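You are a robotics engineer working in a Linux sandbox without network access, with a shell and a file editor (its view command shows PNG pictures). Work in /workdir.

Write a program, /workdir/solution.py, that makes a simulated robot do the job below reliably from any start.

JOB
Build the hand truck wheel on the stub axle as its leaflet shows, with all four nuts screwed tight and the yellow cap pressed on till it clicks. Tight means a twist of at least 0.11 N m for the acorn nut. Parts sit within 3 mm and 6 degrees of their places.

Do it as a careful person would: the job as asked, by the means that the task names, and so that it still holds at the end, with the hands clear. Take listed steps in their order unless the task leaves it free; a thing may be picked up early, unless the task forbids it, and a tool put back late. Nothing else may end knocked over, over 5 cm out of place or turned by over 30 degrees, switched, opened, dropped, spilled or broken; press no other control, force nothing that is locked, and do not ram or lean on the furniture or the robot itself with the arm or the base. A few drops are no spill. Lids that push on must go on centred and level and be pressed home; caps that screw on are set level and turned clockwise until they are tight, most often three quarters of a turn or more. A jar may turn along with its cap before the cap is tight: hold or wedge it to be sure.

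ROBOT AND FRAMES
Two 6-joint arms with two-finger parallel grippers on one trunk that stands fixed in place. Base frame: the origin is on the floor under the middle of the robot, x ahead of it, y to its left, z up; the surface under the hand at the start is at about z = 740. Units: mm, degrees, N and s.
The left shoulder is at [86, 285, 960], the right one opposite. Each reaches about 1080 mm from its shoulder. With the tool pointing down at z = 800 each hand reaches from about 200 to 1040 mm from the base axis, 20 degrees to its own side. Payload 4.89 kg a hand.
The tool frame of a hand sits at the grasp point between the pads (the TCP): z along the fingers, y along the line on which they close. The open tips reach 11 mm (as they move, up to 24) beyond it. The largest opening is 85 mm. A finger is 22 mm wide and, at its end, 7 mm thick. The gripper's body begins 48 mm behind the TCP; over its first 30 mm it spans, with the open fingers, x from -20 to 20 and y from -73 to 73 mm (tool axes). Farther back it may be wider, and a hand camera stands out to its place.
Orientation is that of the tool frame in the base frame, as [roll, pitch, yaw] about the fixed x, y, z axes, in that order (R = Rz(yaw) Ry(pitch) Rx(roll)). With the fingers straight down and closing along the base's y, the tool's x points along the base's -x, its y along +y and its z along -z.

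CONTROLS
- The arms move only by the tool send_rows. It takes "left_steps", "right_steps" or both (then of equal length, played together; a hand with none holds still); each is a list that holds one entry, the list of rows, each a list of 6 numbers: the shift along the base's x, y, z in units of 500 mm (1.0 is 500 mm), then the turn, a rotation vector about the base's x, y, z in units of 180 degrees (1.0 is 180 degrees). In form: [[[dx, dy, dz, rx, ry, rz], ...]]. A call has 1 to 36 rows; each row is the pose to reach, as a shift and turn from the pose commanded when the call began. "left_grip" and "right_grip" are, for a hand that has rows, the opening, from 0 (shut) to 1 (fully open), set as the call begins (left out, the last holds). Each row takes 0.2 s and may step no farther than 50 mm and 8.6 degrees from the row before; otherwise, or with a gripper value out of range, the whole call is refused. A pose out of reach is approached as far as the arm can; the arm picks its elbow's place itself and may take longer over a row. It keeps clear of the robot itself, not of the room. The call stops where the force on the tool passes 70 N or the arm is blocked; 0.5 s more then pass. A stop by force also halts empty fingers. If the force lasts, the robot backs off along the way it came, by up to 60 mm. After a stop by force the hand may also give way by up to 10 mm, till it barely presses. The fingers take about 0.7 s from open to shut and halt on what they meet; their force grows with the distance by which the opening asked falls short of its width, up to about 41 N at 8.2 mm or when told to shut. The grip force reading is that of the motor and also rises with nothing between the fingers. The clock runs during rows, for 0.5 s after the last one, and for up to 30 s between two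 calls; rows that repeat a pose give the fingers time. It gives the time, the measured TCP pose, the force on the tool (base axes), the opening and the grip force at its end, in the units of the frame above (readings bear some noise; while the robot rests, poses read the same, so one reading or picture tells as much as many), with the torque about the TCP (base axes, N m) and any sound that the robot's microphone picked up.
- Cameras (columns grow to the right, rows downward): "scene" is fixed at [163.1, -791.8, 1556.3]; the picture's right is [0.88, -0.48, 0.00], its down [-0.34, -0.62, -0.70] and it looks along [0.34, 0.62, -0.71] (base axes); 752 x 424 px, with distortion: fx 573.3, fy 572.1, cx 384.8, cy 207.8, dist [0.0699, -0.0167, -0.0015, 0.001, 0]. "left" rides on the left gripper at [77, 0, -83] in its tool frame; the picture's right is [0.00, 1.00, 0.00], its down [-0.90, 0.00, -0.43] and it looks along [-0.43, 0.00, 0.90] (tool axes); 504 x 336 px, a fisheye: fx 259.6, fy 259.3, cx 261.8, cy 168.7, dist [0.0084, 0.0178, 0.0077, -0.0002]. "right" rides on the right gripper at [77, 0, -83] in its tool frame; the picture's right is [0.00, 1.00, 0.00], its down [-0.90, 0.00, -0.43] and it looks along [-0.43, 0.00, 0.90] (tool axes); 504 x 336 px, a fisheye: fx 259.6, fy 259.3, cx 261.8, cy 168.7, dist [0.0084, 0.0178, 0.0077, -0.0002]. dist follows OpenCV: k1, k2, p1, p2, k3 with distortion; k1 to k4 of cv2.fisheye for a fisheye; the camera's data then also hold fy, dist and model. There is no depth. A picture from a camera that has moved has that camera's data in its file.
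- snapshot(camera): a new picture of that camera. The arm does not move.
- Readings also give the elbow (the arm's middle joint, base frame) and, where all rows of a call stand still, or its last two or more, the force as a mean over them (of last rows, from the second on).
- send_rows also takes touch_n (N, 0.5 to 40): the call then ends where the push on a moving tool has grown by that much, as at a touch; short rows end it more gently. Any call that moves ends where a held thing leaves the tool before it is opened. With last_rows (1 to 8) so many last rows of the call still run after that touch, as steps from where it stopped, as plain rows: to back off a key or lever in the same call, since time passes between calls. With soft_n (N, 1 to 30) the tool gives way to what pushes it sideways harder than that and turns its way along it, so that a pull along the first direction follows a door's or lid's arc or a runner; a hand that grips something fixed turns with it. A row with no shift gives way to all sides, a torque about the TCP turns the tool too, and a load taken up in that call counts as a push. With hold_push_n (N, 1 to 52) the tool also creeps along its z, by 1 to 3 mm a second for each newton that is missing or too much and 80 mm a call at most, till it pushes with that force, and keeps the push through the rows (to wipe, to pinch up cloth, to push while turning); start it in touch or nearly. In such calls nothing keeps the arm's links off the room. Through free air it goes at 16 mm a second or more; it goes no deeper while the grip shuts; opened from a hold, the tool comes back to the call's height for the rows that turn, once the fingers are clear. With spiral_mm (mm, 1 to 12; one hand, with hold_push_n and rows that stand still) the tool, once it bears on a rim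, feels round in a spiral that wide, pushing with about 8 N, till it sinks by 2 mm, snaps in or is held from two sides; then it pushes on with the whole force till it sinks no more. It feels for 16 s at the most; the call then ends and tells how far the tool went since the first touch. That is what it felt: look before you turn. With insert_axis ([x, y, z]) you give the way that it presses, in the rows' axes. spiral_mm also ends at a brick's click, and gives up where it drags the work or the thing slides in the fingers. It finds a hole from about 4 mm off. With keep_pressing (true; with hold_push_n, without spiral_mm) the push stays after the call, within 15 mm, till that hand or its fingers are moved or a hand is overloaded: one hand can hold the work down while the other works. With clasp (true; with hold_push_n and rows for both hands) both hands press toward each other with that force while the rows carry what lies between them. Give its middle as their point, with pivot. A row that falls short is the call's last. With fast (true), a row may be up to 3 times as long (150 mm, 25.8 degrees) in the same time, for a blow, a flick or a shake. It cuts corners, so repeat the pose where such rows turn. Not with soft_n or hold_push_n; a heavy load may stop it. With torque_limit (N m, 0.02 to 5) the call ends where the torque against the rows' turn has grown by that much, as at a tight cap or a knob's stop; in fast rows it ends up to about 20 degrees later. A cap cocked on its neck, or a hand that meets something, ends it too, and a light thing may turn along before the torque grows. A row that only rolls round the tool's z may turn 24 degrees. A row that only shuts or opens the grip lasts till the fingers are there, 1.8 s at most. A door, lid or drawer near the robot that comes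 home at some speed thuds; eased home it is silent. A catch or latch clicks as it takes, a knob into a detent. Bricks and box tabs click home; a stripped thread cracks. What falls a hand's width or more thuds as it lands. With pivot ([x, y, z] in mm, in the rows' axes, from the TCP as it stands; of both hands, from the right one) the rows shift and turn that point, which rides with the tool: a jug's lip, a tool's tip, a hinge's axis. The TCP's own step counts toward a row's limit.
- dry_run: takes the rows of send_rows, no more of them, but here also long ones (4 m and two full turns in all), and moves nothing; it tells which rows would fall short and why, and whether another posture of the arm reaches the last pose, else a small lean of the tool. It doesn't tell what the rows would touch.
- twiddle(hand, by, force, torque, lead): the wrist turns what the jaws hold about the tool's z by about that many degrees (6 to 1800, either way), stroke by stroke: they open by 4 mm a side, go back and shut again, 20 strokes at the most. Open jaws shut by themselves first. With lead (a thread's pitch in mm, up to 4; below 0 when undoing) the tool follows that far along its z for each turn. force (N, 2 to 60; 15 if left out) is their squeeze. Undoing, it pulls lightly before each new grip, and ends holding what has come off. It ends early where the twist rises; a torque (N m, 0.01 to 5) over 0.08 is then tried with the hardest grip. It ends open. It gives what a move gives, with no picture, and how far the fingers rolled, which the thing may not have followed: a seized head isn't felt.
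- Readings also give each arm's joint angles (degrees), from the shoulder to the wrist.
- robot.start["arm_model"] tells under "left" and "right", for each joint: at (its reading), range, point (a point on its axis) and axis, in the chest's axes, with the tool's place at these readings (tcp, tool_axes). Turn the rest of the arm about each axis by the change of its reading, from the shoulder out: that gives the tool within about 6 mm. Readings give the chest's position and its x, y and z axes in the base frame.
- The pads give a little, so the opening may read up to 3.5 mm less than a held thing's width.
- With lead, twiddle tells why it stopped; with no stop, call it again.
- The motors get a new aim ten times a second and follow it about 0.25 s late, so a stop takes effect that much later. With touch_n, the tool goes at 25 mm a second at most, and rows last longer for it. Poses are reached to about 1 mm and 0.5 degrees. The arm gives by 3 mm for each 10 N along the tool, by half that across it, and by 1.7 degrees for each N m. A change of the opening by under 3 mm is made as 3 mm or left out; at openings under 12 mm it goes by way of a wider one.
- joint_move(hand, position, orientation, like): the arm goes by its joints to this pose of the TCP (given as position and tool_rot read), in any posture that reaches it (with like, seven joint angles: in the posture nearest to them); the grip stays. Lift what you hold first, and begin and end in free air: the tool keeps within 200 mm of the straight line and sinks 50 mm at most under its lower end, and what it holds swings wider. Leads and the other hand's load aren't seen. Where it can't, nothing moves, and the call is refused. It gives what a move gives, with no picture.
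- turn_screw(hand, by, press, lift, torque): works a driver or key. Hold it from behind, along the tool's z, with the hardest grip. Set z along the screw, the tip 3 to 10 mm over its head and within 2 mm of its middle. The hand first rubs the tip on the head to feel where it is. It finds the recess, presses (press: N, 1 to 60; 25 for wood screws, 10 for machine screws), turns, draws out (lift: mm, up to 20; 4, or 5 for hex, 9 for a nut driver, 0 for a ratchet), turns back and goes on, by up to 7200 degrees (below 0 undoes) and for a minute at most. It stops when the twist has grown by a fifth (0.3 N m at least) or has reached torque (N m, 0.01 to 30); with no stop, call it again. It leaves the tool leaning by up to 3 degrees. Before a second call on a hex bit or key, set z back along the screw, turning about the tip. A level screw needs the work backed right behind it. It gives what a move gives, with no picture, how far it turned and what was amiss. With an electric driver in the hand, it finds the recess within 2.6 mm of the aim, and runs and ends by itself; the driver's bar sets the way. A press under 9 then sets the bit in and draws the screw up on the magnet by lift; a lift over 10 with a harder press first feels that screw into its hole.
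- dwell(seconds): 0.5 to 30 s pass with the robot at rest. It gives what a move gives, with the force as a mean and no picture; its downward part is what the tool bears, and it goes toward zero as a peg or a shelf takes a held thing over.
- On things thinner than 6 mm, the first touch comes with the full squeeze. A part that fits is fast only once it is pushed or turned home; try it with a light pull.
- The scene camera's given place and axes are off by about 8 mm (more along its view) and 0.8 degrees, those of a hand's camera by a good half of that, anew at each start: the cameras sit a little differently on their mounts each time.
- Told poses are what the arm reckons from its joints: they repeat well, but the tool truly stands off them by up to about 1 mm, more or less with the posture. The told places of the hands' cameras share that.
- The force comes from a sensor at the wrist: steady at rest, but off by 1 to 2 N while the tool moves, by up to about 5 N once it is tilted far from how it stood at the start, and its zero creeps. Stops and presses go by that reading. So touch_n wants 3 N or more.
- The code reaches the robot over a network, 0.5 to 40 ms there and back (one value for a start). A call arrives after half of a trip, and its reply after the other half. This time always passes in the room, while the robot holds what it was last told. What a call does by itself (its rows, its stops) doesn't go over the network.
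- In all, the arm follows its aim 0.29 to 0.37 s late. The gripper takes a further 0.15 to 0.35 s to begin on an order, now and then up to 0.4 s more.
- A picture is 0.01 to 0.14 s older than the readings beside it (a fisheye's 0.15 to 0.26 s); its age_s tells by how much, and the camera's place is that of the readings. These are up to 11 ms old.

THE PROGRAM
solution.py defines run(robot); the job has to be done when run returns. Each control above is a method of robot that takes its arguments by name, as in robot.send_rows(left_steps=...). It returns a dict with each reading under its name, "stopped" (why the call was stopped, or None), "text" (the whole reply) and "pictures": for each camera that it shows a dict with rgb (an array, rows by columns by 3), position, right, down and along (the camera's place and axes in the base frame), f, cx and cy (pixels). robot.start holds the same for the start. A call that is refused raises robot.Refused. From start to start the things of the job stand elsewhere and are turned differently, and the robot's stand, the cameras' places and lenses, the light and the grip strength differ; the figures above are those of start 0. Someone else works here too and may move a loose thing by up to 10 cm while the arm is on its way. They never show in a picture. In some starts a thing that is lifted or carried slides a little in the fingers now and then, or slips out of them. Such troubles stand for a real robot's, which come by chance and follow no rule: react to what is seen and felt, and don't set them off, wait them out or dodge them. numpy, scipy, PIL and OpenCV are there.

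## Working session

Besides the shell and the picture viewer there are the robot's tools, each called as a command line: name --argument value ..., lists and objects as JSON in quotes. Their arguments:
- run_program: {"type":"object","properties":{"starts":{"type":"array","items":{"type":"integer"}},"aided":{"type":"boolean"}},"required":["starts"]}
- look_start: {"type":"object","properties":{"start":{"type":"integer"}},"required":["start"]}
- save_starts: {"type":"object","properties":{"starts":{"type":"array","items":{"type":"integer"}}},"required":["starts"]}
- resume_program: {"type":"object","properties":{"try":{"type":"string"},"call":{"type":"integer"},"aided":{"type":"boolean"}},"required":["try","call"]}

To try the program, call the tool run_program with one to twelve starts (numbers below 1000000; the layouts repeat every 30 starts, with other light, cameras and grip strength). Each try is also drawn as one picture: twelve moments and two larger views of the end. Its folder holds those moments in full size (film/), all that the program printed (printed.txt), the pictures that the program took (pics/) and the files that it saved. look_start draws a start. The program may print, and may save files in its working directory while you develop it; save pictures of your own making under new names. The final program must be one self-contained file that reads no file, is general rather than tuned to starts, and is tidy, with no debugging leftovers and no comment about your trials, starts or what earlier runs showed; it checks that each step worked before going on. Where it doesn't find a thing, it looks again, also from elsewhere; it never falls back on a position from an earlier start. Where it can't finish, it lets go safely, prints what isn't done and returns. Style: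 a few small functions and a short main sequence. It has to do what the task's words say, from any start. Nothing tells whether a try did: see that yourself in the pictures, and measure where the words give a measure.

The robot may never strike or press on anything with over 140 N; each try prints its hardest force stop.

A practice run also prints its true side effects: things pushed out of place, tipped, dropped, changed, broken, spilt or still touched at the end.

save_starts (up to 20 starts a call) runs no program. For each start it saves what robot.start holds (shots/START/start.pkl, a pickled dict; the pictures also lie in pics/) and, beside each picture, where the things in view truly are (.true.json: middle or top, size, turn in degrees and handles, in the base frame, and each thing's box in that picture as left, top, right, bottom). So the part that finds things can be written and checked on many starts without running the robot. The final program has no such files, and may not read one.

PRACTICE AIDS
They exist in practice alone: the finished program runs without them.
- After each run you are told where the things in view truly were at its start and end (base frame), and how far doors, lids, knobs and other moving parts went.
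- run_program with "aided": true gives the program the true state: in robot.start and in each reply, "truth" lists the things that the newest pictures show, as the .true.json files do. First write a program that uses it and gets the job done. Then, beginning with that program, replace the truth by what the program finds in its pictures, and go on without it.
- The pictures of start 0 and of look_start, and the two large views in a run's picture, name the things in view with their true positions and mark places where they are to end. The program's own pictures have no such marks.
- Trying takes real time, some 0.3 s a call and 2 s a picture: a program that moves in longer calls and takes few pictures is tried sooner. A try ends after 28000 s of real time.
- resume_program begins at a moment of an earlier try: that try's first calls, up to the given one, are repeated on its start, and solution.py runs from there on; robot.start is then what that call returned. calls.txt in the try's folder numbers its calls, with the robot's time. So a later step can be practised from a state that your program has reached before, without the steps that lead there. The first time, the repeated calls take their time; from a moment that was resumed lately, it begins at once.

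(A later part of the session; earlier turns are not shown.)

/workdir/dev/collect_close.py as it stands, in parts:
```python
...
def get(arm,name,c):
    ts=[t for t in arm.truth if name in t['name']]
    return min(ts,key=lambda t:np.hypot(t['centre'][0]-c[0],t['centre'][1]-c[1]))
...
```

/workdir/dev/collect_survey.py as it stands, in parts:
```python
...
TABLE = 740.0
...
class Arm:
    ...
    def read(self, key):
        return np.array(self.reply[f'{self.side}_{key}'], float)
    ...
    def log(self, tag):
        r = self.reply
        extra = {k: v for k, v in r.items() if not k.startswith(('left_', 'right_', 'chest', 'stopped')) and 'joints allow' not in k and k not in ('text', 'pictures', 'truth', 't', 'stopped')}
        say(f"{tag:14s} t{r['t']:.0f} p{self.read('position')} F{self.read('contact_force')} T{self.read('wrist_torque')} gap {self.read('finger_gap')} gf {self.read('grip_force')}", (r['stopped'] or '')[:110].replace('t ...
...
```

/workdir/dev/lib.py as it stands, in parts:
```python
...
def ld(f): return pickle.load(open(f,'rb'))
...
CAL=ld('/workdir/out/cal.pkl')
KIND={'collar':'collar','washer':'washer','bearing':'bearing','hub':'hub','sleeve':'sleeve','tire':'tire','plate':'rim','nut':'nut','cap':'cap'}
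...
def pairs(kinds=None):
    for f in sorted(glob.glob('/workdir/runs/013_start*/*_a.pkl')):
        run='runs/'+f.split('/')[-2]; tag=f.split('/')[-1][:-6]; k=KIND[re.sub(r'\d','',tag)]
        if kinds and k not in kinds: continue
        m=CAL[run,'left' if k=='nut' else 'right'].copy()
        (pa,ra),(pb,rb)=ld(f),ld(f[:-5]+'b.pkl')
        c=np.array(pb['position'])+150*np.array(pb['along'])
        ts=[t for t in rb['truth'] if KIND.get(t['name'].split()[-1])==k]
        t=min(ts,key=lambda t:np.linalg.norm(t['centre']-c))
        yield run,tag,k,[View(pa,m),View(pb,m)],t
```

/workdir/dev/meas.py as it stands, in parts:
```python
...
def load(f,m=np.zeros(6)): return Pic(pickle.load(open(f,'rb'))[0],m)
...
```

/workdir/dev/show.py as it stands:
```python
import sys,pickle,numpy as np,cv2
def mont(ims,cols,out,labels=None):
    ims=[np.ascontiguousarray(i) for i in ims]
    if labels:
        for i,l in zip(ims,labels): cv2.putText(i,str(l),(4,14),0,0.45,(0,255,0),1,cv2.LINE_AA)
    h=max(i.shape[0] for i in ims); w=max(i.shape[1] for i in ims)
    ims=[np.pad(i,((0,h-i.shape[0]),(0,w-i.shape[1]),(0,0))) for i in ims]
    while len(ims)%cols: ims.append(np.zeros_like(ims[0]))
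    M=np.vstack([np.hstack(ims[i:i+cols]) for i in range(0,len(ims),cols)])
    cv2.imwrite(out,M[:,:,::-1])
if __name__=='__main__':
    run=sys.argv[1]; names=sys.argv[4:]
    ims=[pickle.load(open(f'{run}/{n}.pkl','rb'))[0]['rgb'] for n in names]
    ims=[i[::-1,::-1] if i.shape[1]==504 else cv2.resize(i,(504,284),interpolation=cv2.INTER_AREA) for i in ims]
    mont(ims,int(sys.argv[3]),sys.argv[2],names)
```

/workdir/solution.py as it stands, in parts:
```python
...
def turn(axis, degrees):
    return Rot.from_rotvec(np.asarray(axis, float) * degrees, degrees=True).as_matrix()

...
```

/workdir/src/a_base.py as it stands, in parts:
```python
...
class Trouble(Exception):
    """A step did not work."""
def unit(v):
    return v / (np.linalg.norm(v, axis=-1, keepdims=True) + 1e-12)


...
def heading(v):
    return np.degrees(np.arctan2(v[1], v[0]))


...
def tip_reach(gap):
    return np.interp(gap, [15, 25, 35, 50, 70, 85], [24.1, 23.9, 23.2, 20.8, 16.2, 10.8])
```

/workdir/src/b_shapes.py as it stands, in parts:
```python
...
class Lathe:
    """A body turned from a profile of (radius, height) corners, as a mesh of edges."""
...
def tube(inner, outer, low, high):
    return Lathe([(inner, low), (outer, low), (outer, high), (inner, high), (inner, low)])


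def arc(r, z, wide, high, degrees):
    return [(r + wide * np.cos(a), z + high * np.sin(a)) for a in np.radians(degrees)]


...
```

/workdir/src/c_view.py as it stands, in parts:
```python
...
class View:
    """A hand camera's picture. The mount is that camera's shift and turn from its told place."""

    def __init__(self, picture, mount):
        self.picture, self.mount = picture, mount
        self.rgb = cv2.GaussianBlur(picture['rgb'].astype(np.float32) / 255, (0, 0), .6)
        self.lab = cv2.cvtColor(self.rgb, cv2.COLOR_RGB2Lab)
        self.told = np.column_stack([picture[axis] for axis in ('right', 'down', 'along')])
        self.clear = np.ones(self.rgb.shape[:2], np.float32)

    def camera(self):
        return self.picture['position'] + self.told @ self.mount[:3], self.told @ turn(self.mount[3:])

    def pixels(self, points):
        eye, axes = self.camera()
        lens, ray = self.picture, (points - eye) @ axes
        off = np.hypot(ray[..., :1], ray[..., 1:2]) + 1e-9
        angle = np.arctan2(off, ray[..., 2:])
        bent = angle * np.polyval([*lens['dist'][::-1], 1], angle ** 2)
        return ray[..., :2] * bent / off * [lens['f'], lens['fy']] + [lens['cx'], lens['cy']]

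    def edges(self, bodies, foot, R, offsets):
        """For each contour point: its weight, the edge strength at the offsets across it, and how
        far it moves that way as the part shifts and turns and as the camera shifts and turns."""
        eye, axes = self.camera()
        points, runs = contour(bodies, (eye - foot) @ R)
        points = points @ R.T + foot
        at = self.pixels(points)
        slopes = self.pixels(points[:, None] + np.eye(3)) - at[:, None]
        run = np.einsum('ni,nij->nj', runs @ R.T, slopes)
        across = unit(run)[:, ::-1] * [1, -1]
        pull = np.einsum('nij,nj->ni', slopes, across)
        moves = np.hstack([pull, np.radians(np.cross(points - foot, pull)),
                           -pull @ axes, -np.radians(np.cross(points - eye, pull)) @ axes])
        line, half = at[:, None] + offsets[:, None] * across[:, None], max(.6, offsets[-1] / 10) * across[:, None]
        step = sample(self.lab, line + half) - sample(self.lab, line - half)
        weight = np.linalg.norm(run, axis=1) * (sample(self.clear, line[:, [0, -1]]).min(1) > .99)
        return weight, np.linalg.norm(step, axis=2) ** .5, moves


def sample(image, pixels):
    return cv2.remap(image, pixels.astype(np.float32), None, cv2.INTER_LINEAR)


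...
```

View /workdir/out/a.png

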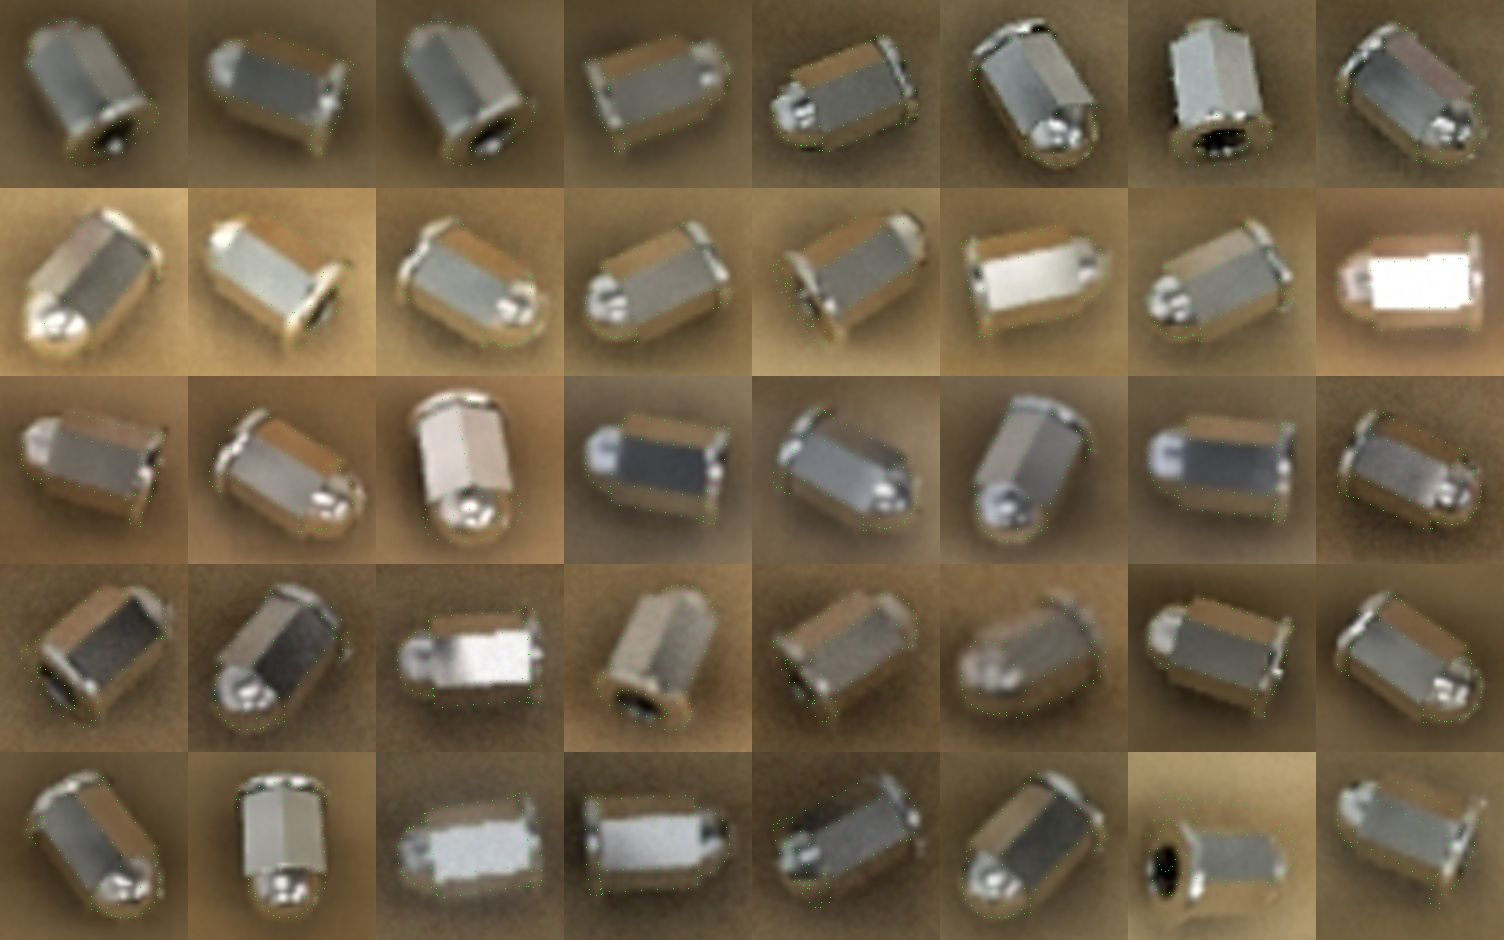

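```bash
cd /workdir; cat > dev/t_col.py <<'E'
exec(open('/workdir/dev/lib.py').read())
def feat(v):
    r,g,b=np.moveaxis(v.rgb+.02,-1,0)
    w=(g>.68*r)&(g<.95*r)&(b>.5*g)&(b<.88*g)&(g>.2)
    wood=np.median(v.rgb[w],0); n=np.log((v.rgb+.02)/(wood+.02))
    return np.dstack([n[...,0]-n[...,1],n[...,2]-n[...,1],n[...,1]]),wood
D={}; W=[]
PT={'collar':(10.5,15),'washer':(12,3),'bearing':(13,10),'sleeve':(10,18),'cap':(6,20),'hub':(45,35),'rim':(56,10),'tire':(76,52),'nut':(3,11)}
for f in sorted(glob.glob('runs/01[23]_start*/sv_*.pkl')):
    p,r=ld(f); run=os.path.dirname(f); v=View(p,CAL[run,f.split('_')[2]]); F,wood=feat(v); W.append(wood)
    for t in r['truth']:
        k=KIND.get(t['name'].split()[-1])
        if not k: continue
        rr,z=PT[k]; a=np.arange(12)/12*6.28; P=np.c_[t['centre'][0]+rr*np.cos(a),t['centre'][1]+rr*np.sin(a),0*a+t['foot_top_z'][0]+z]
        q=v.pixels(P)
        if q[:,1].max()<190 and q[:,1].min()>10 and q[:,0].min()>60 and q[:,0].max()<440:
            D.setdefault(k,[]).append(np.median(sample(F,q[None])[0],0))
            if k=='nut': D.setdefault('wood',[]).extend(sample(F,v.pixels(P+np.c_[25*np.cos(a),25*np.sin(a),0*a])[None])[0])
W=np.array(W); print('wood g/r',np.percentile(W[:,1]/W[:,0],[0,50,100]),'b/g',np.percentile(W[:,2]/W[:,1],[0,50,100]),'g',np.percentile(W[:,1],[0,50,100]))
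for k,d in D.items():
    d=np.array(d); print(f'{k:8s}',len(d),*[f'{n} {np.percentile(x,[2,10,50,90,98])}' for n,x in (('a',d[:,0]),('b',d[:,1]),('v',d[:,2]),('b-a',d[:,1]-d[:,0]))])
E
python3 dev/t_col.py
```

```text
wood g/r [0.78 0.85 0.92] b/g [0.67 0.7  0.8 ] g [0.4  0.54 0.78]
tire     11 a [-0.16 -0.16 -0.15 -0.14 -0.14] b [0.27 0.27 0.3  0.31 0.31] v [-0.95 -0.93 -0.91 -0.87 -0.87] b-a [0.42 0.43 0.44 0.47 0.47]
nut      86 a [-0.18 -0.16 -0.14 -0.08 -0.01] b [0.07 0.22 0.28 0.32 0.35] v [-0.34 -0.22  0.09  0.33  0.56] b-a [0.1  0.29 0.43 0.48 0.51]
wood     1032 a [-0.04 -0.03 -0.01  0.02  0.04] b [-0.07 -0.04  0.01  0.05  0.07] v [-0.25 -0.11  0.04  0.14  0.19] b-a [-0.1  -0.06  0.02  0.07  0.1 ]
collar   29 a [-0.12 -0.09 -0.06 -0.02 -0.01] b [0.03 0.05 0.1  0.18 0.23] v [-1.6  -1.33 -1.12 -0.75 -0.65] b-a [0.05 0.07 0.16 0.28 0.34]
sleeve   27 a [0.02 0.05 0.08 0.18 0.2 ] b [-0.79 -0.73 -0.4  -0.26 -0.15] v [-0.55 -0.49 -0.38 -0.24 -0.15] b-a [-0.99 -0.9  -0.48 -0.32 -0.18]
rim      13 a [0.83 0.88 0.94 0.97 0.99] b [0.12 0.14 0.15 0.2  0.22] v [-1.   -0.97 -0.89 -0.85 -0.81] b-a [-0.84 -0.83 -0.77 -0.69 -0.61]
washer   64 a [-0.16 -0.15 -0.13 -0.05 -0.01] b [0.04 0.12 0.24 0.27 0.28] v [-0.29 -0.23 -0.12 -0.    0.06] b-a [0.05 0.16 0.36 0.42 0.43]
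bearing  53 a [-0.4  -0.36 -0.25 -0.1  -0.05] b [0.14 0.28 0.53 0.67 0.72] v [-0.55 -0.49 -0.42 -0.28  0.02] b-a [0.19 0.37 0.77 1.01 1.12]
cap      22 a [0.   0.01 0.02 0.03 0.04] b [-1.17 -1.15 -1.05 -0.76 -0.45] v [-0.23  0.02  0.21  0.26  0.28] b-a [-1.19 -1.18 -1.07 -0.79 -0.48]
hub      20 a [0.43 0.56 0.81 0.93 0.96] b [0.16 0.17 0.21 0.26 0.26] v [-0.96 -0.92 -0.79 -0.53 -0.33] b-a [-0.78 -0.76 -0.59 -0.3  -0.16]
```

```bash
cd /workdir; python3 - <<'E'
import pickle,json,glob,numpy as np,cv2
s=pickle.load(open('shots/0/start.pkl','rb'))
print(json.dumps(s['arm_model']['right'])[:1500])
for k in range(30):
    T={}
    for f in glob.glob(f'shots/{k}/*.true.json')+glob.glob(f'shots/{k}/pics/*.true.json'):
        j=json.load(open(f))
        for t in (j if isinstance(j,list) else j['things']): T[t['name'],tuple(t['centre'])]=t
    if k==0: print(set(n for n,_ in T), j if not isinstance(j,list) else j[0])
    print(k,[(t['centre'],t['yaw']) for t in T.values() if 'leaflet' in t['name']],[(t['name'],t['tilt']) for t in T.values() if t['tilt']>3 and 'nut' not in t['name']])
im=cv2.imread('start0/pics/000_right.png'); print(im.shape)
E
```

```text
{"at": [15.35, 6.89, 0.0, 94.89, 101.79, 89.99, 15.33], "range": [[-170.0, 170.0], [-95.0, 112.0], [0.0, 0.0], [2.0, 164.0], [-66.0, 273.0], [-170.0, 170.0], [-175.0, 175.0]], "point": [[60.0, -420.0, 0.0], [23.5, -286.9, 0.0], [23.5, -286.9, 0.0], [107.3, -399.8, 421.9], [477.4, -298.2, 341.9], [443.8, -175.7, 341.9], [540.2, -149.3, 241.9]], "axis": [[0.0, 0.0, 1.0], [-0.2646, 0.9643, 0.0], [0.0, 0.0, 0.0], [-0.2646, 0.9643, 0.0], [0.2646, -0.9643, 0.0], [-0.9643, -0.2646, -0.0001], [0.0001, 0.0001, -1.0]], "slides": [false, false, false, false, false, false, false], "tcp": [540.2, -149.2, 99.8], "tool_axes": [[-1.0, -0.0002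, -0.0001], [-0.0002, 1.0, 0.0001], [0.0001, 0.0001, -1.0]]}
{'acorn nut', 'foam tire', 'axle collar', 'axle washer', 'wheel leaflet', 'rim plate', 'spacer sleeve', 'axle cap', 'wheel hub', 'ball bearing'} {'time_s': 0.0, 'things': [{'name': 'axle collar', 'centre': [702.0, -16.0, 748.0], 'size': [26.0, 26.0, 16.0], 'yaw': 174.0, 'tilt': 0, 'foot_top_z': [740.0, 756.0], 'box': [36, 132, 51, 149]}, {'name': 'axle washer', 'centre': [730.0, -278.0, 755.0], 'size': [32.0, 32.0, 3.0], 'yaw': -90.0, 'tilt': 0, 'foot_top_z': [754.0, 757.0], 'box': [-27, 152, -18, 165]}, {'name': 'ball bearing', 'centre': [695.0, -86.0, 745.0], 'size': [35.0, 35.0, 11.0], 'yaw': -16.0, 'tilt': 0, 'foot_top_z': [740.0, 751.0], 'box': [14, 130, 30, 148]}, {'name': 'wheel hub', 'centre': [365.0, -105.0, 766.0], 'size': [124.0, 124.0, 53.0], 'yaw': 107.0, 'tilt': 0, 'foot_top_z': [740.0, 793.0], 'box': [-27, -72, 32, 16]}, {'name': 'spacer sleeve', 'centre': [604.0, -504.0, 752.0], 'size': [23.0, 23.0, 24.0], 'yaw': 86.0, 'tilt': 0, 'foot_top_z': [740.0, 764.0]}, {'name': 'ball bearing', 'centre': [875.0, -421.0, 745.0], 'size': [35.0, 35.0, 11.0], 'yaw': 177.0, 'tilt': 0, 'foot_top_z': [740.0, 751.0], 'box': [-30, 198, -24, 206]}, {'name': 'foam tire', 'centre': [651.0, 138.0, 766.0], 'size': [200.0, 200.0, 52.0], 'yaw': -107.0, 'tilt': 0, 'foot_top_z': [740.0, 792.0], 'box': [37, 33, 160, 171]}, {'name': 'rim plate', 'centre': [433.0, -301.0, 746.0], 'size': [124.0, 124.0, 12.0], 'yaw': 69.0, 'tilt': 0, 'foot_top_z': [740.0, 752.0]}, {'name': 'axle washer', 'centre': [730.0, -342.0, 755.0], 'size': [32.0, 32.0, 3.0], 'yaw': -90.0, 'tilt': 0, 'foot_top_z': [754.0, 757.0], 'box': [-39, 153, -31, 165]}, {'name': 'acorn nut', 'centre': [532.0, 345.0, 747.0], 'size': [17.0, 15.0, 23.0], 'yaw': -119.0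, 'tilt': 90, 'foot_top_z': [740.0, 755.0], 'box': [211, 7, 228, 26]}, {'name': 'acorn nut', 'centre': [647.0, 422.0, 747.0], 'size': [17.0, 15.0, 23.0], 'yaw': -18.0, 'tilt': 90, 'foot_top_z': [740.0, 755.0], 'box': [269, 90, 288, 105]}, {'name': 'acorn nut', 'centre': [362.0, 109.0, 747.0], 'size': [17.0, 15.0, 23.0], 'yaw': 2.0, 'tilt': 90, 'foot_top_z': [740.0, 755.0], 'box': [62, -76, 87, -56]}, {'name': 'acorn nut', 'centre': [773.0, 322.0, 747.0], 'size': [17.0, 15.0, 23.0], 'yaw': -59.0, 'tilt': 90, 'foot_top_z': [740.0, 755.0], 'box': [208, 169, 222, 184]}, {'name': 'axle cap', 'centre': [595.0, -384.0, 751.0], 'size': [30.0, 30.0, 22.0], 'yaw': -178.0, 'tilt': 0, 'foot_top_z': [740.0, 762.0]}, {'name': 'wheel leaflet', 'centre': [896.0, -114.0, 873.0], 'size': [420.0, 193.0, 265.0], 'yaw': -88.0, 'tilt': 0, 'foot_top_z': [740.0, 1005.0], 'box': [-49, 178, 142, 377]}]}
0 [([896.0, -114.0, 873.0], -88.0)] []
1 [] []
2 [] []
3 [([891.0, -208.0, 873.0], -88.0)] []
4 [([944.0, -184.0, 873.0], -89.0)] []
5 [([895.0, -179.0, 873.0], -92.0)] []
6 [] []
7 [([919.0, -157.0, 873.0], -88.0)] []
8 [] []
9 [] []
10 [] []
11 [] []
12 [([872.0, -266.0, 873.0], -88.0)] []
13 [([848.0, -76.0, 873.0], -90.0)] []
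14 [([906.0, 15.0, 873.0], -90.0)] []
15 [] []
16 [([883.0, -179.0, 873.0], -93.0)] []
17 [] []
18 [] []
19 [([899.0, -145.0, 873.0], -90.0)] [('axle washer', 49)]
20 [] []
21 [] []
22 [] []
23 [([882.0, -24.0, 873.0], -95.0)] []
24 [([889.0, -200.0, 873.0], -90.0)] [('axle washer', 49)]
25 [] []
26 [] []
27 [([836.0, 42.0, 873.0], -89.0)] []
28 [] []
29 [] []
(336, 504, 3)
```

View /workdir/start0/pics/000_right.png

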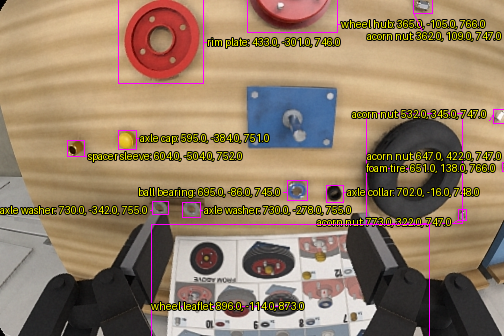

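```bash
cd /workdir; cat > dev/layouts.py <<'E'
exec(open('/workdir/dev/lib.py').read())
import json
L={}
for k in range(30):
    T={}
    for f in glob.glob(f'shots/{k}/*.true.json')+glob.glob(f'shots/{k}/pics/*.true.json'):
        for t in json.load(open(f))['things']: T[t['name'],tuple(t['centre'])]=t
    s=ld(f'shots/{k}/start.pkl'); v=View(s['pictures']['right'],np.zeros(6))
    Xg,Yg=np.meshgrid(np.arange(400,900.),np.arange(-450,150.)); im=sample(v.rgb,v.pixels(np.stack([Xg,Yg,0*Xg+748],-1)))
    M=(im[...,2]>im[...,0]*1.3)&(im[...,2]>.2); n,l,st,_=cv2.connectedComponentsWithStats(M.astype(np.uint8)); j=1+st[1:,4].argmax()
    (x,y),_,_=cv2.minAreaRect(np.argwhere(l==j)[:,::-1].astype(np.float32)); ax=np.array([round((x+400-15)/50)*50+15,round((y-450)/50)*50])
    L[k]=(ax,list(T.values()))
    near=[(t['name'].split()[-1],int(np.hypot(*(t['centre'][:2]-ax)))) for t in T.values() if np.hypot(*(t['centre'][:2]-ax))<190 and t['name'].split()[-1] in('nut','cap','washer','plate')]
    hard=[(t['name'].split()[-1],int(d)) for t in T.values() if (d:=np.hypot(t['centre'][0]-60,t['centre'][1]+420))>890 or d<320 if t['name'].split()[-1] not in('nut','leaflet')]
    nuts=[int(np.hypot(t['centre'][0]-60,t['centre'][1]-420)) for t in T.values() if 'nut' in t['name']]
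    print(k,ax,len(T),'near',near,'hard',hard,'nuts L',nuts)
pickle.dump(L,open('out/layouts.pkl','wb'))
E
python3 dev/layouts.py; grep -v TRUTH runs/010_start0/log.txt | tail -22 | cut -c1-200;  grep TRUTH runs/010_start0/log.txt | tail -22
```

```text
0 [ 565 -100] 15 near [] hard [] nuts L [477, 587, 433, 719]
1 [615 -50] 14 near [('nut', 179), ('nut', 116), ('cap', 185)] hard [] nuts L [644, 781, 657, 755]
2 [ 715 -200] 14 near [] hard [('bearing', 899), ('cap', 986)] nuts L [873, 548, 832, 712]
3 [ 565 -150] 15 near [('cap', 118)] hard [('collar', 298)] nuts L [515, 695, 635, 534]
4 [ 615 -200] 15 near [('nut', 123), ('cap', 130)] hard [] nuts L [805, 863, 710, 566]
5 [ 565 -100] 15 near [] hard [] nuts L [542, 345, 593, 752]
6 [ 615 -150] 14 near [] hard [] nuts L [610, 803, 906, 577]
7 [ 615 -150] 15 near [('nut', 143), ('cap', 124)] hard [('tire', 1056)] nuts L [706, 751, 469, 594]
8 [565   0] 14 near [('nut', 141)] hard [] nuts L [516, 254, 613, 726]
9 [ 715 -100] 14 near [('nut', 138)] hard [('tire', 931), ('cap', 955)] nuts L [619, 832, 722, 781]
10 [ 665 -100] 14 near [] hard [('cap', 893)] nuts L [698, 686, 497, 642]
11 [ 615 -150] 14 near [('nut', 169)] hard [] nuts L [680, 828, 877, 684]
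12 [ 565 -200] 15 near [('cap', 156)] hard [('sleeve', 263)] nuts L [303, 557, 769, 773]
13 [ 565 -150] 15 near [] hard [] nuts L [540, 763, 497, 628]
14 [565   0] 15 near [('nut', 120)] hard [] nuts L [597, 670, 503, 501]
15 [ 565 -150] 14 near [('cap', 151)] hard [] nuts L [817, 650, 506, 508]
16 [ 565 -150] 15 near [('nut', 182)] hard [] nuts L [801, 833, 488, 702]
17 [ 715 -100] 14 near [('nut', 159)] hard [('cap', 958)] nuts L [899, 953, 927, 701]
18 [ 665 -150] 14 near [] hard [] nuts L [821, 751, 888, 913]
19 [ 565 -150] 15 near [] hard [] nuts L [563, 746, 386, 615]
20 [665 -50] 14 near [('nut', 123)] hard [] nuts L [760, 620, 762, 717]
21 [665   0] 14 near [('nut', 95)] hard [('tire', 896)] nuts L [765, 408, 690, 808]
22 [665   0] 14 near [('cap', 126)] hard [('bearing', 893)] nuts L [652, 822, 764, 672]
23 [565 -50] 15 near [] hard [] nuts L [547, 853, 326, 675]
24 [ 565 -200] 15 near [('cap', 119)] hard [] nuts L [474, 539, 406, 762]
25 [615   0] 14 near [] hard [] nuts L [549, 722, 753, 520]
26 [ 665 -150] 14 near [] hard [] nuts L [845, 658, 880, 707]
27 [565 -50] 15 near [('nut', 143)] hard [] nuts L [610, 448, 660, 724]
28 [ 565 -100] 14 near [('nut', 154), ('cap', 179)] hard [] nuts L [394, 438, 474, 858]
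29 [ 615 -150] 14 near [('nut', 178)] hard [] nuts L [824, 770, 706, 531]
right_elbow: [224.0, -343.3, 1343.9]
right joints allow a turn about the tool's z of: [80.0, -260.0]
chest position: [-0.1, -0.3, 960.0]
chest axes: [[1.0, -0.0001, 0.0001], [0.0001, 1.0, 0.0002], [-0.0001, -0.0002, 1.0]]
stopped in row 13 (right hand): the torque grew by the amount asked; the commanded pose is now the measured one
more           t271 p[538.4 -71.4 843.7] F[-1.5 -2.   0.6] T[-0.1   0.08 -0.09] gap 13.2 gf 40.5  
95.4
more           t272 p[539.3 -71.4 843.9] F[-0.2  0.8  0.1] T[-0.01 -0.1   0.03] gap 13.2 gf 40.6  
98.0
more           t272 p[539.7 -71.  843.9] F[0.7 1.5 0.2] T[ 0.01 -0.15  0.08] gap 12.7 gf 40.8  
101.1
more           t273 p[539.9 -70.8 844.1] F[1.4 1.7 0.1] T[-0.08 -0.17  0.11] gap 12.7 gf 40.7  
104.0
more           t274 p[540.3 -70.4 844.1] F[4.5 2.4 0.1] T[-0.03 -0.25  0.2 ] gap 12.7 gf 41.3  
107.0
more           t275 p[540.8 -70.5 844.2] F[5.6 4.8 0.1] T[ 0.   -0.28  0.31] gap 13.2 gf 40.5  
109.7
more           t276 p[540.8 -70.4 844.2] F[ 5.6  5.4 -0.1] T[ 0.06 -0.25  0.32] gap 13.2 gf 41.1  
112.6
more           t276 p[541.2 -70.2 844.2] F[6.7 6.4 0.3] T[ 0.01 -0.24  0.36] gap 13.2 gf 40.9  
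115.7
open           t278 p[541.2 -70.2 844.2] F[-0.5  0.9  0.1] T[-0.15 -0.08  0.02] gap 21.1 gf 0.1  
    TRUTH ('acorn nut', [539.0, -72.0, 828.0], -150.0, 0, [816.0, 839.0])
    TRUTH ('wheel hub', [565.0, -100.0, 799.0], 88.0, 0, [772.0, 826.0])
    TRUTH ('acorn nut', [538.0, -72.0, 825.0], 30.0, 0, [813.0, 836.0])
    TRUTH ('wheel hub', [565.0, -100.0, 799.0], 88.0, 0, [772.0, 826.0])
    TRUTH ('acorn nut', [537.0, -73.0, 821.0], -102.0, 1, [809.0, 833.0])
    TRUTH ('wheel hub', [566.0, -99.0, 799.0], 93.0, 1, [771.0, 827.0])
    TRUTH ('acorn nut', [539.0, -72.0, 821.0], -106.0, 0, [809.0, 833.0])
    TRUTH ('wheel hub', [565.0, -100.0, 799.0], 88.0, 0, [772.0, 826.0])
    TRUTH ('acorn nut', [540.0, -71.0, 821.0], -111.0, 1, [810.0, 833.0])
    TRUTH ('wheel hub', [564.0, -101.0, 799.0], 84.0, 1, [772.0, 827.0])
    TRUTH ('acorn nut', [541.0, -71.0, 821.0], -116.0, 1, [810.0, 833.0])
    TRUTH ('wheel hub', [564.0, -101.0, 799.0], 82.0, 1, [771.0, 827.0])
    TRUTH ('acorn nut', [541.0, -70.0, 821.0], -121.0, 1, [810.0, 833.0])
    TRUTH ('wheel hub', [564.0, -101.0, 799.0], 81.0, 1, [771.0, 827.0])
    TRUTH ('acorn nut', [542.0, -70.0, 821.0], -121.0, 0, [810.0, 833.0])
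    TRUTH ('wheel hub', [565.0, -100.0, 799.0], 81.0, 0, [773.0, 825.0])
```

```bash
cd /workdir
python3 - <<'E'
s=open('src/b_shapes.py').read()
i=s.index('STUDS =')
s=s[:i]+'''@dataclass(frozen=True)
class Part:
    colour: int
    radius: float
    height: float
    width: float        # of the place where it is gripped
    tips: float         # height of the finger tips over its foot in that grip
    bodies: list
    hole: float = 0.    # radius within which its colour does not show from above
    wall: float = 0.    # distance of the grip from its axis
    studs: bool = False
    two_sided: bool = False


RED, BLUE, YELLOW, DARK, GREY = range(5)
STUDS = [turn(Z, angle) @ X * 38 for angle in (45, 135, 225, 315)]
AXLE_HEIGHT = 98
STAND = [Lathe([(0, 0), (70.7, 0), (70.7, 7.5), (0, 7.5)], 4, stretch=1.4),
         Lathe([(15, 7.5), (15, 13), (7.7, 13)]),
         Lathe([(0, 14), (7.7, 14), (7.7, 95), (6, AXLE_HEIGHT), (0, AXLE_HEIGHT)])]
PARTS = {
    'collar': Part(DARK, 13, 16, 26, 4, [tube(8.4, 12.85, 1.1, 15.2)], two_sided=True),
    'washer': Part(GREY, 16, 3, 32, -2, [tube(8.4, 16.1, 2.5, 2.8)], hole=8, two_sided=True),
    'bearing': Part(BLUE, 17.5, 11, 35, 2.5, [
        Lathe([(8.6, 0), (17.3, 0), (17.3, 10), (15.3, 10), (15.3, 9.8), (10.6, 9.8), (10.6, 10),
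               (8.6, 10), (8.6, 0)])], hole=8, two_sided=True),
    'hub': Part(RED, 62.5, 53, 41, 36.5, [
        Lathe([(18, 0), (62.5, 0), (62.5, 2), (52.5, 2), (52.5, 33), (50, 35), (20, 35), (20, 46),
               (18, 46), (18, 0)], 48),
        *(Lathe([(0, 35), (4, 35), (4, 52), (0, 52)], 12, at) for at in STUDS)], hole=12, studs=True),
    'sleeve': Part(YELLOW, 11.5, 24, 23, 8, [tube(8.5, 11.4, 1.1, 22.9)], two_sided=True),
    'tire': Part(DARK, 100, 52, 47, 32, [
        Lathe([(52.6, 6), (64, 0), (84, 0), (97, 7), (98.5, 13), (98.5, 38), (97, 44), (84, 51),
               (64, 51), (52.6, 45), (52.6, 6)], 48)], hole=50, wall=76, two_sided=True),
    'rim': Part(RED, 62.5, 12, 48.5, 4, [
        Lathe([(21.5, 0), (50, 0), (62.3, 8), (62.3, 10), (50.2, 10), (50, 2), (24, 2), (24, 11),
               (21.5, 11), (21.5, 0)], 48),
        *(Lathe([(6, 2), (4.7, 2), (4.7, 0)], 12, at) for at in STUDS)], hole=21, studs=True),
    'nut': Part(GREY, 8, 23, 13, 9, [
        Lathe([(4.3, 8), (4.3, 0), (8, 0), (8, 1.8), (6, 1.8)], 18),
        Lathe([(0, 1.8), (7.5, 1.8), (7.5, 17.2), (0, 17.2)], 6),
        Lathe(arc(0, 17.3, 5.8, 5.7, range(0, 91, 30)), 12)]),
    'cap': Part(YELLOW, 15, 22, 30, 3, [
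        Lathe([(0, 13), (8, 13), (8, 1), (15.1, 1), (15.1, 12.7),
               *arc(0, 13, 14.7, 8, range(15, 91, 15))])]),
}


def finger_slices(gap):
    """Corners of cross-sections through one finger, from its tip to the palm, in the tool frame."""
    tip, inner = tip_reach(gap), gap / 2
    slices = [(tip, 11, inner, inner + 7), (tip - 19, 11, inner, inner + 12),
              (tip - 38, 14, inner, inner + 18), (-48, 20, inner / 2, inner + 33), (-78, 20, 0, 73)]
    return np.array([[(x, y, z) for x in (-half, half) for y in sides] for z, half, *sides in slices])

'''
open('src/b_shapes.py','w').write(s)
s=open('src/c_view.py').read()
s=s.replace('''    def __init__(self, picture, mount):
        self.picture, self.mount = picture, mount
''','''    def __init__(self, picture, mount, tcp, tool, gap):
        self.picture, self.mount = picture, mount
''').replace('''        self.clear = np.ones(self.rgb.shape[:2], np.float32)
''','''        self.colours = colour_shares(self.rgb)
        fingers = [finger_slices(gap) * [1, side, 1] @ tool.T + tcp for side in (1, -1)]
        self.clear = self.outside(np.vstack(f[i:i + 2]) for f in fingers for i in range(4))
''').replace('''    def edges(self''','''    def outside(self, solids):
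        """1 where the picture shows none of the convex solids, each given by its corners."""
        mask = np.ones(self.rgb.shape[:2], np.float32)
        for corners in solids:
            cv2.fillConvexPoly(mask, cv2.convexHull(np.int32(self.pixels(corners).clip(-999, 1500))), 0)
        return mask

    def edges(self''').replace('''def sample(image''','''def colour_shares(rgb):
    """How red, blue, yellow, dark and grey each pixel is, judged against the table's wood."""
    r, g, b = np.moveaxis(rgb, -1, 0)
    wooden = (g > .7 * r) & (g < .95 * r) & (b > .55 * g) & (b < .86 * g) & (g > .2)
    wood = np.median(rgb[wooden], 0) if wooden.any() else np.array([.63, .54, .38])
    r, g, b = np.moveaxis(np.log((rgb + .02) / (wood + .02)), -1, 0)

    def ramp(value, low, high):
        return np.clip((value - low) / (high - low), 0, 1)

    red, blue = ramp(r - g, .35, .6), ramp(b - r, .6, .9)
    yellow = ramp(g - b, .17, .45) * (1 - red)
    dark = ramp(-g, .55, .9) * (1 - red) * (1 - blue) * (1 - yellow)
    grey = ramp(b - r, .12, .36) * (1 - blue) * (1 - ramp(-g, .7, 1.1))
    return np.dstack([red, blue, yellow, dark, grey]).astype(np.float32)


def sample(image''')
s+='''
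class Plan:
    """The views' colour shares laid on a level plane; what the hiding solids cover is left out."""
    CELL = 2.

    def __init__(self, views, middle, reach, hiding=()):
        x, y = (np.arange(-r, r + 1, self.CELL) for r in np.broadcast_to(reach, 2))
        self.points = middle + x[:, None, None] * X + y[:, None] * Y
        total, self.weight = 0, 0
        for view in views:
            pixels, rays = view.pixels(self.points), view.camera()[0] - self.points
            sharpness = (rays[..., 2] * 300 / (rays ** 2).sum(2)) ** 3
            weight = sample(view.clear * view.outside(hiding), pixels) * sharpness
            total, self.weight = total + sample(view.colours, pixels) * weight[..., None], self.weight + weight
        self.seen = (self.weight > .02).astype(np.float32)
        self.colours = total / (self.weight[..., None] + 1e-9) * self.seen[..., None]

    def spots(self, part):
        """(strength, point) for each patch of the part's colour and size, the strongest first."""
        outer = part.radius * 1.15 + 4
        offsets = np.arange(-int((outer + 8) / self.CELL), int((outer + 8) / self.CELL) + 1) * self.CELL
        distance = np.hypot(offsets, offsets[:, None])

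        def mean(where):
            kernel = where / where.sum()
            seen = cv2.filter2D(self.seen, -1, kernel, borderType=cv2.BORDER_CONSTANT)
            return cv2.filter2D(self.colours[..., part.colour], -1, kernel) / np.maximum(seen, .6)

        strength = (mean((distance >= part.hole) & (distance <= part.radius * .93))
                    - 1.5 * mean((distance > outer) & (distance < outer + 8)))
        if part.hole:
            strength -= .5 * mean(distance < part.hole * .7)
        peaks = (strength > .16) & (strength == cv2.dilate(strength, np.uint8(distance < part.radius + 6)))
        return sorted(zip(strength[peaks], self.points[peaks]), key=lambda spot: -spot[0])

    def largest(self, mask, closing):
        """The points of the mask's largest patch, with gaps up to closing mm filled."""
        kernel = np.ones((int(closing / self.CELL) | 1,) * 2)
        count, labels, stats, _ = cv2.connectedComponentsWithStats(cv2.morphologyEx(np.uint8(mask), cv2.MORPH_CLOSE, kernel))
        return self.points[labels == 1 + stats[1:, cv2.CC_STAT_AREA].argmax()] if count > 1 else np.zeros((0, 3))

'''
open('src/c_view.py','w').write(s)
s=open('dev/lib.py').read()
s=s.replace("[View(pa,m),View(pb,m)]","[V(pa,m),V(pb,m)]")
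s+='''
CAMAX=Rotation.from_matrix(np.array([[0,1,0],[-.9,0,-.43],[-.43,0,.9]]).T).as_matrix()
def toolpose(p):
    A=np.column_stack([p[a] for a in ('right','down','along')]); R=Rotation.from_matrix(A@CAMAX.T).as_matrix()
    return np.array(p['position'])-R@[77,0,-83],R
def V(p,m,gap=85): return View(p,m,*toolpose(p),gap)
SHAPES={k:p.bodies for k,p in PARTS.items()}; SHAPES['stand']=STAND
'''
open('dev/lib.py','w').write(s)
E
cat > dev/t_mask.py <<'E'
exec(open('/workdir/dev/lib.py').read())
ims=[]
for f,g in (('runs/013_start11/hub3_b',85),('runs/013_start11/hub3_h0',41),('runs/013_start11/sleeve4_h0',22.4),('runs/013_start11/sleeve4_h1',0),('runs/013_start3/tire6_h1',47),('runs/013_start3/washer1_h1',32)):
    v=V(ld(f+'.pkl')[0],CAL[os.path.dirname(f),'right'],g); im=v.picture['rgb'].copy(); im[v.clear==0,1]+=70; ims.append(im[::-1,::-1])
mont(ims,3,'out/a.png')
E
python3 dev/t_mask.py
```

```text
(no output)
```

View /workdir/out/a.png

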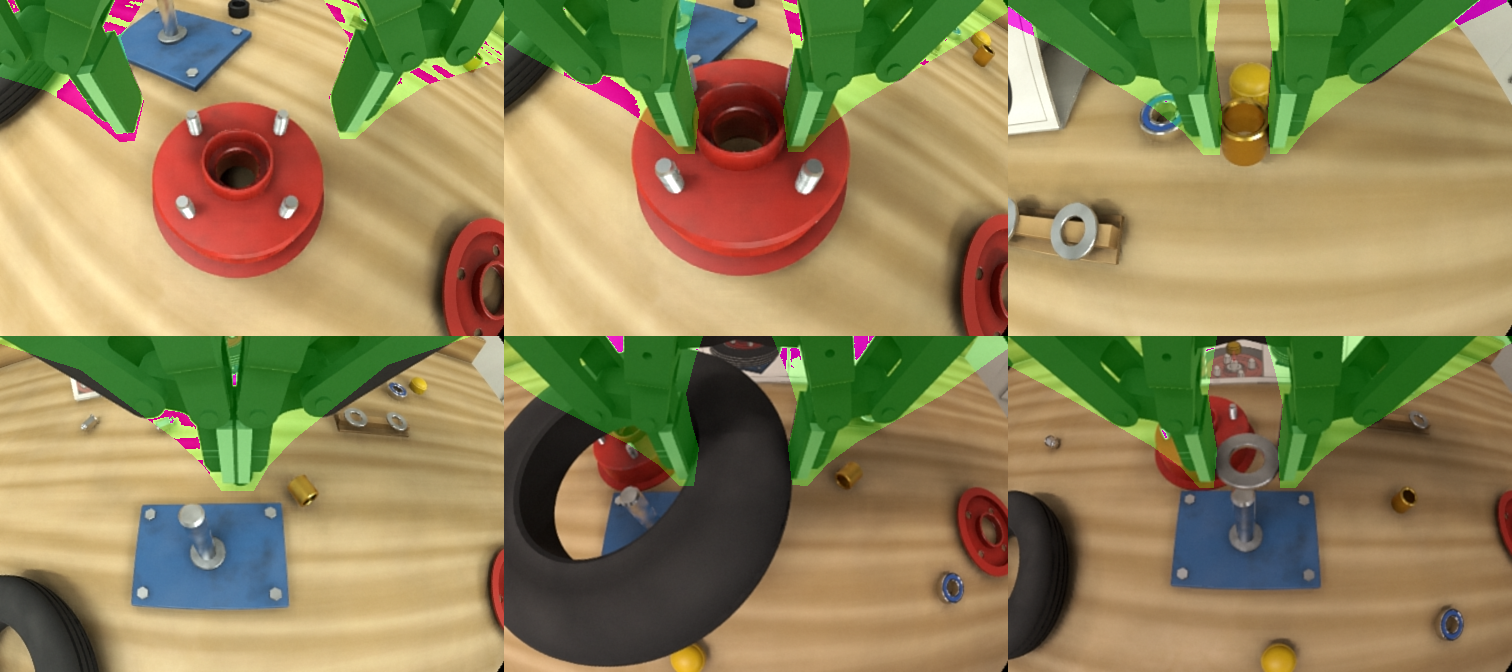

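```bash
cd /workdir; python3 - <<'E'
s=open('src/b_shapes.py').read()
s=s.replace('''(tip - 19, 11, inner, inner + 12),
              (tip - 38, 14, inner, inner + 18), (-48, 20, inner / 2, inner + 33), (-78, 20, 0, 73)]''','''(tip - 19, 11, inner, inner + 11),
              (tip - 38, 14, inner, inner + 17), (-48, 20, 0, .75 * inner + 41), (-78, 20, 0, 73)]''')
open('src/b_shapes.py','w').write(s)
s=open('src/c_view.py').read()
s=s.replace("for f in fingers for i in range(4))","for f in fingers for i in range(4))")
open('src/c_view.py','w').write(s)
E
cat > src/d_table.py <<'E'

# ---------------------------------------------------------------- what stands on the table

@dataclass(eq=False)
class Thing:
    kind: str
    at: np.ndarray
    strength: float = 1.
    lost: bool = False      # it left the fingers about here and may lie on top of something


def solid(x, y, radius, top):
    return [(x + dx, y + dy, z) for dx, dy in arc(0, 0, radius, radius, range(0, 360, 30))
            for z in np.linspace(TABLE, top, 3)]


class Table:
    """The axle's place, and all obstacles as upright posts (x, y, radius, top)."""
    REACH = np.array([370., 540.])

    def __init__(self, axle):
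        self.axle, self.things, self.leaflet, self.mounted = axle, [], [], []
        self.wheel_yaw = 0.

    def find_leaflet(self, view):
        plan = Plan([view], self.axle + 300 * X, (170, 380))
        paper = plan.largest(plan.colours[..., GREY] > .6, 10)
        if len(paper) < 3000:
            raise Trouble('the leaflet is not in sight')
        ends = [paper[(paper[:, 0] + side * .4 * paper[:, 1]).argmin()] for side in (1, -1)]
        back = np.cross(unit(ends[1] - ends[0]), Z)
        self.leaflet = [(*(foot + back * depth)[:2], 14, TABLE + min(2 * depth + 10, 270))
                        for foot in np.linspace(*ends, 22) for depth in range(12, 190, 22)]

    def fixed_posts(self):
        x, y, _ = self.axle
        stand = [(x + dx, y + dy, 13, TABLE + 8) for dx in range(-40, 41, 20) for dy in range(-60, 61, 20)]
        return [(x, y, 8, TABLE + AXLE_HEIGHT), *stand, *self.leaflet, *self.mounted]

    def posts(self):
        posts = self.fixed_posts()
        for thing in self.things:
            part, (x, y, _) = PARTS[thing.kind], thing.at
            top = TABLE + max(part.height, 18)
            if part.wall:
                posts += [(x + dx, y + dy, 28, top) for dx, dy in arc(0, 0, part.wall, part.wall, range(0, 360, 15))]
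            else:
                posts.append((x, y, max(part.radius, 12) + 1, top))
        return np.array(posts)

    def forget(self, at, reach):
        self.things = [t for t in self.things if np.hypot(*(t.at - at)[:2]) > reach]

    def note(self, views, middle, reach):
        """Replaces the loose things round middle by those that the views show on the table."""
        middle = np.array([*middle[:2], TABLE + 11])
        plan = Plan(views, middle, reach + 40, [np.array(solid(*post)) for post in self.fixed_posts()])

        def covered(point):
            cell = np.round((point - plan.points[0, 0])[:2] / plan.CELL).astype(int)
            return (np.all(abs(point - middle)[:2] < reach) and plan.seen[tuple(cell)]
                    and np.all(abs(point - self.axle)[:2] < self.REACH))

        big = np.min(reach) > 200
        kinds = [kind for kind, part in PARTS.items() if big or part.radius < 50]
        self.things = [t for t in self.things if t.lost or not (t.kind in kinds and covered(t.at))]
        self.things += [Thing(kind, point, strength) for kind in kinds
                        for strength, point in plan.spots(PARTS[kind])
                        if covered(point) or (PARTS[kind].wall and strength > .5)]

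E
cat > dev/t_sv.py <<'E'
exec(open('/workdir/dev/lib.py').read())
LAY=ld('out/layouts.pkl'); ims=[]; stats={}
for run in sorted(glob.glob('runs/01[23]_start*')):
    views=[];T={}
    for f in sorted(glob.glob(run+'/sv_*.pkl')):
        p,r=ld(f); views.append(V(p,CAL[run,f.split('_')[2]]))
        if f.endswith('right_90_0.pkl'): mid=views[-1]
        for t in r['truth']: T[t['name'],round(t['centre'][0]/10),round(t['centre'][1]/10)]=t
    tb=Table(CAL[run,'axle','right']); t0=time.time(); tb.find_leaflet(mid); tb.note(views,tb.axle,tb.REACH); dt=time.time()-t0
    lf=[t for t in T.values() if 'leaflet' in t['name']][0]; a,b=np.array(tb.leaflet[0][:2]),np.array(tb.leaflet[-9][:2])
    msg=[]
    for k in PARTS:
        ts=[t for t in T.values() if KIND.get(t['name'].split()[-1])==k]; th=[t for t in tb.things if t.kind==k]; s=''
        for h in th:
            d=min(np.hypot(*(t['centre'][:2]-h.at[:2])) for t in ts); ok=d<PARTS[k].radius*.3+6
            stats.setdefault(k,([],[],[]))[0 if ok else 1].append(h.strength); s+='T' if ok else 'f'
            if ok: stats[k][2].append(d)
        if s[:len(ts)]!='T'*len(ts): msg.append(f'{k}:{s}/{len(ts)}')
    print(run[5:],f'{dt:.1f}s','leaflet',((a+b)/2-lf['centre'][:2]).round(),round(np.linalg.norm(a-b)),round(heading(b-a)-180-lf['yaw'],1),len(tb.things),msg)
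    if run.split('start')[1] in sys.argv[1:]:
        plan=Plan(views,tb.axle+11*Z,tb.REACH+40,[np.array(solid(*p)) for p in tb.fixed_posts()])
        im=np.uint8(np.clip(plan.colours@np.array([[255,0,0],[0,80,255],[255,255,0],[150,0,200],[255,255,255]])+plan.seen[...,None]*[30,30,10],0,255))
        im=np.ascontiguousarray(im)
        for h in tb.things:
            c=((h.at-plan.points[0,0])[:2]/2).astype(int); cv2.circle(im,(int(c[1]),int(c[0])),int(PARTS[h.kind].radius/2)+2,(0,255,0),1)
        ims.append(im[::-1,::-1])
for k,(a,b,d) in stats.items(): print(k,len(a),np.percentile(a,[0,10,50,100]),'false',len(b),np.percentile(b,[50,90,100]) if b else '','err',np.percentile(d,[50,100]))
if ims: mont(ims,2,'out/a.png')
E
python3 dev/t_sv.py 13 24 7 4
```

```text
012_start19 1.6s leaflet [-79.   3.] 422 0.3 48 ['hub:fT/1']
012_start2 1.6s leaflet [-79.   6.] 423 -0.3 54 ['hub:fT/1', 'sleeve:fT/1']
012_start27 1.8s leaflet [-81.   3.] 422 -0.5 39 ['hub:fT/1', 'sleeve:fT/1']
012_start8 1.8s leaflet [-81.   6.] 423 -0.3 46 ['hub:fT/1']
013_start1 1.7s leaflet [-82.   2.] 420 0.1 50 ['hub:fT/1', 'sleeve:fT/1']
013_start10 1.6s leaflet [-77.   9.] 422 -0.4 44 ['hub:fT/1']
013_start11 1.7s leaflet [-80.   4.] 422 -1.5 49 ['hub:fT/1', 'sleeve:fT/1']
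013_start12 1.7s leaflet [-82.  -2.] 420 -0.4 45 ['hub:fT/1', 'sleeve:fT/1']
013_start13 1.8s leaflet [-83.   4.] 422 0.0 44 ['hub:fT/1']
013_start24 1.8s leaflet [-81.   0.] 420 0.0 46 ['hub:fT/1', 'sleeve:fT/1']
013_start3 1.8s leaflet [-79.  -4.] 424 -0.4 49 ['hub:fT/1', 'sleeve:fT/1']
013_start4 1.8s leaflet [-80.  -0.] 420 0.1 49 ['hub:fT/1', 'sleeve:fT/1']
013_start5 1.8s leaflet [-79.   3.] 422 0.1 55 ['hub:fT/1', 'sleeve:fT/1']
013_start6 1.6s leaflet [-81.   7.] 422 0.6 41 ['hub:fT/1', 'sleeve:fT/1', 'nut:TTfTfffffffffffff/4']
013_start7 1.6s leaflet [-80.  -0.] 422 0.7 54 ['hub:fT/1', 'sleeve:fT/1']
013_start9 1.7s leaflet [-82.   1.] 420 -0.1 42 ['hub:fT/1', 'nut:fTTTfffffffffffffffff/4']
collar 16 [0.67 0.77 0.91 0.94] false 41 [0.25 0.43 0.61] err [2.47 7.91]
washer 32 [0.34 0.51 0.71 0.82] false 127 [0.24 0.29 0.41] err [3.82 8.65]
bearing 32 [0.26 0.38 0.49 0.65] false 0  err [2.12 9.53]
hub 16 [0.31 0.55 0.64 0.74] false 16 [0.88 0.89 0.9 ] err [ 3.93 17.96]
sleeve 16 [0.6  0.61 0.73 0.88] false 16 [0.76 0.88 0.89] err [2.1 6.8]
tire 16 [0.63 0.89 0.94 0.96] false 0  err [ 5.08 13.07]
rim 16 [0.84 0.92 0.95 0.96] false 16 [0.53 0.6  0.62] err [2.11 5.83]
nut 62 [0.55 0.61 0.82 0.95] false 301 [0.23 0.33 0.85] err [2.81 7.34]
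cap 16 [0.77 0.87 0.94 0.98] false 16 [0.66 0.75 0.76] err [2.61 6.82]
```

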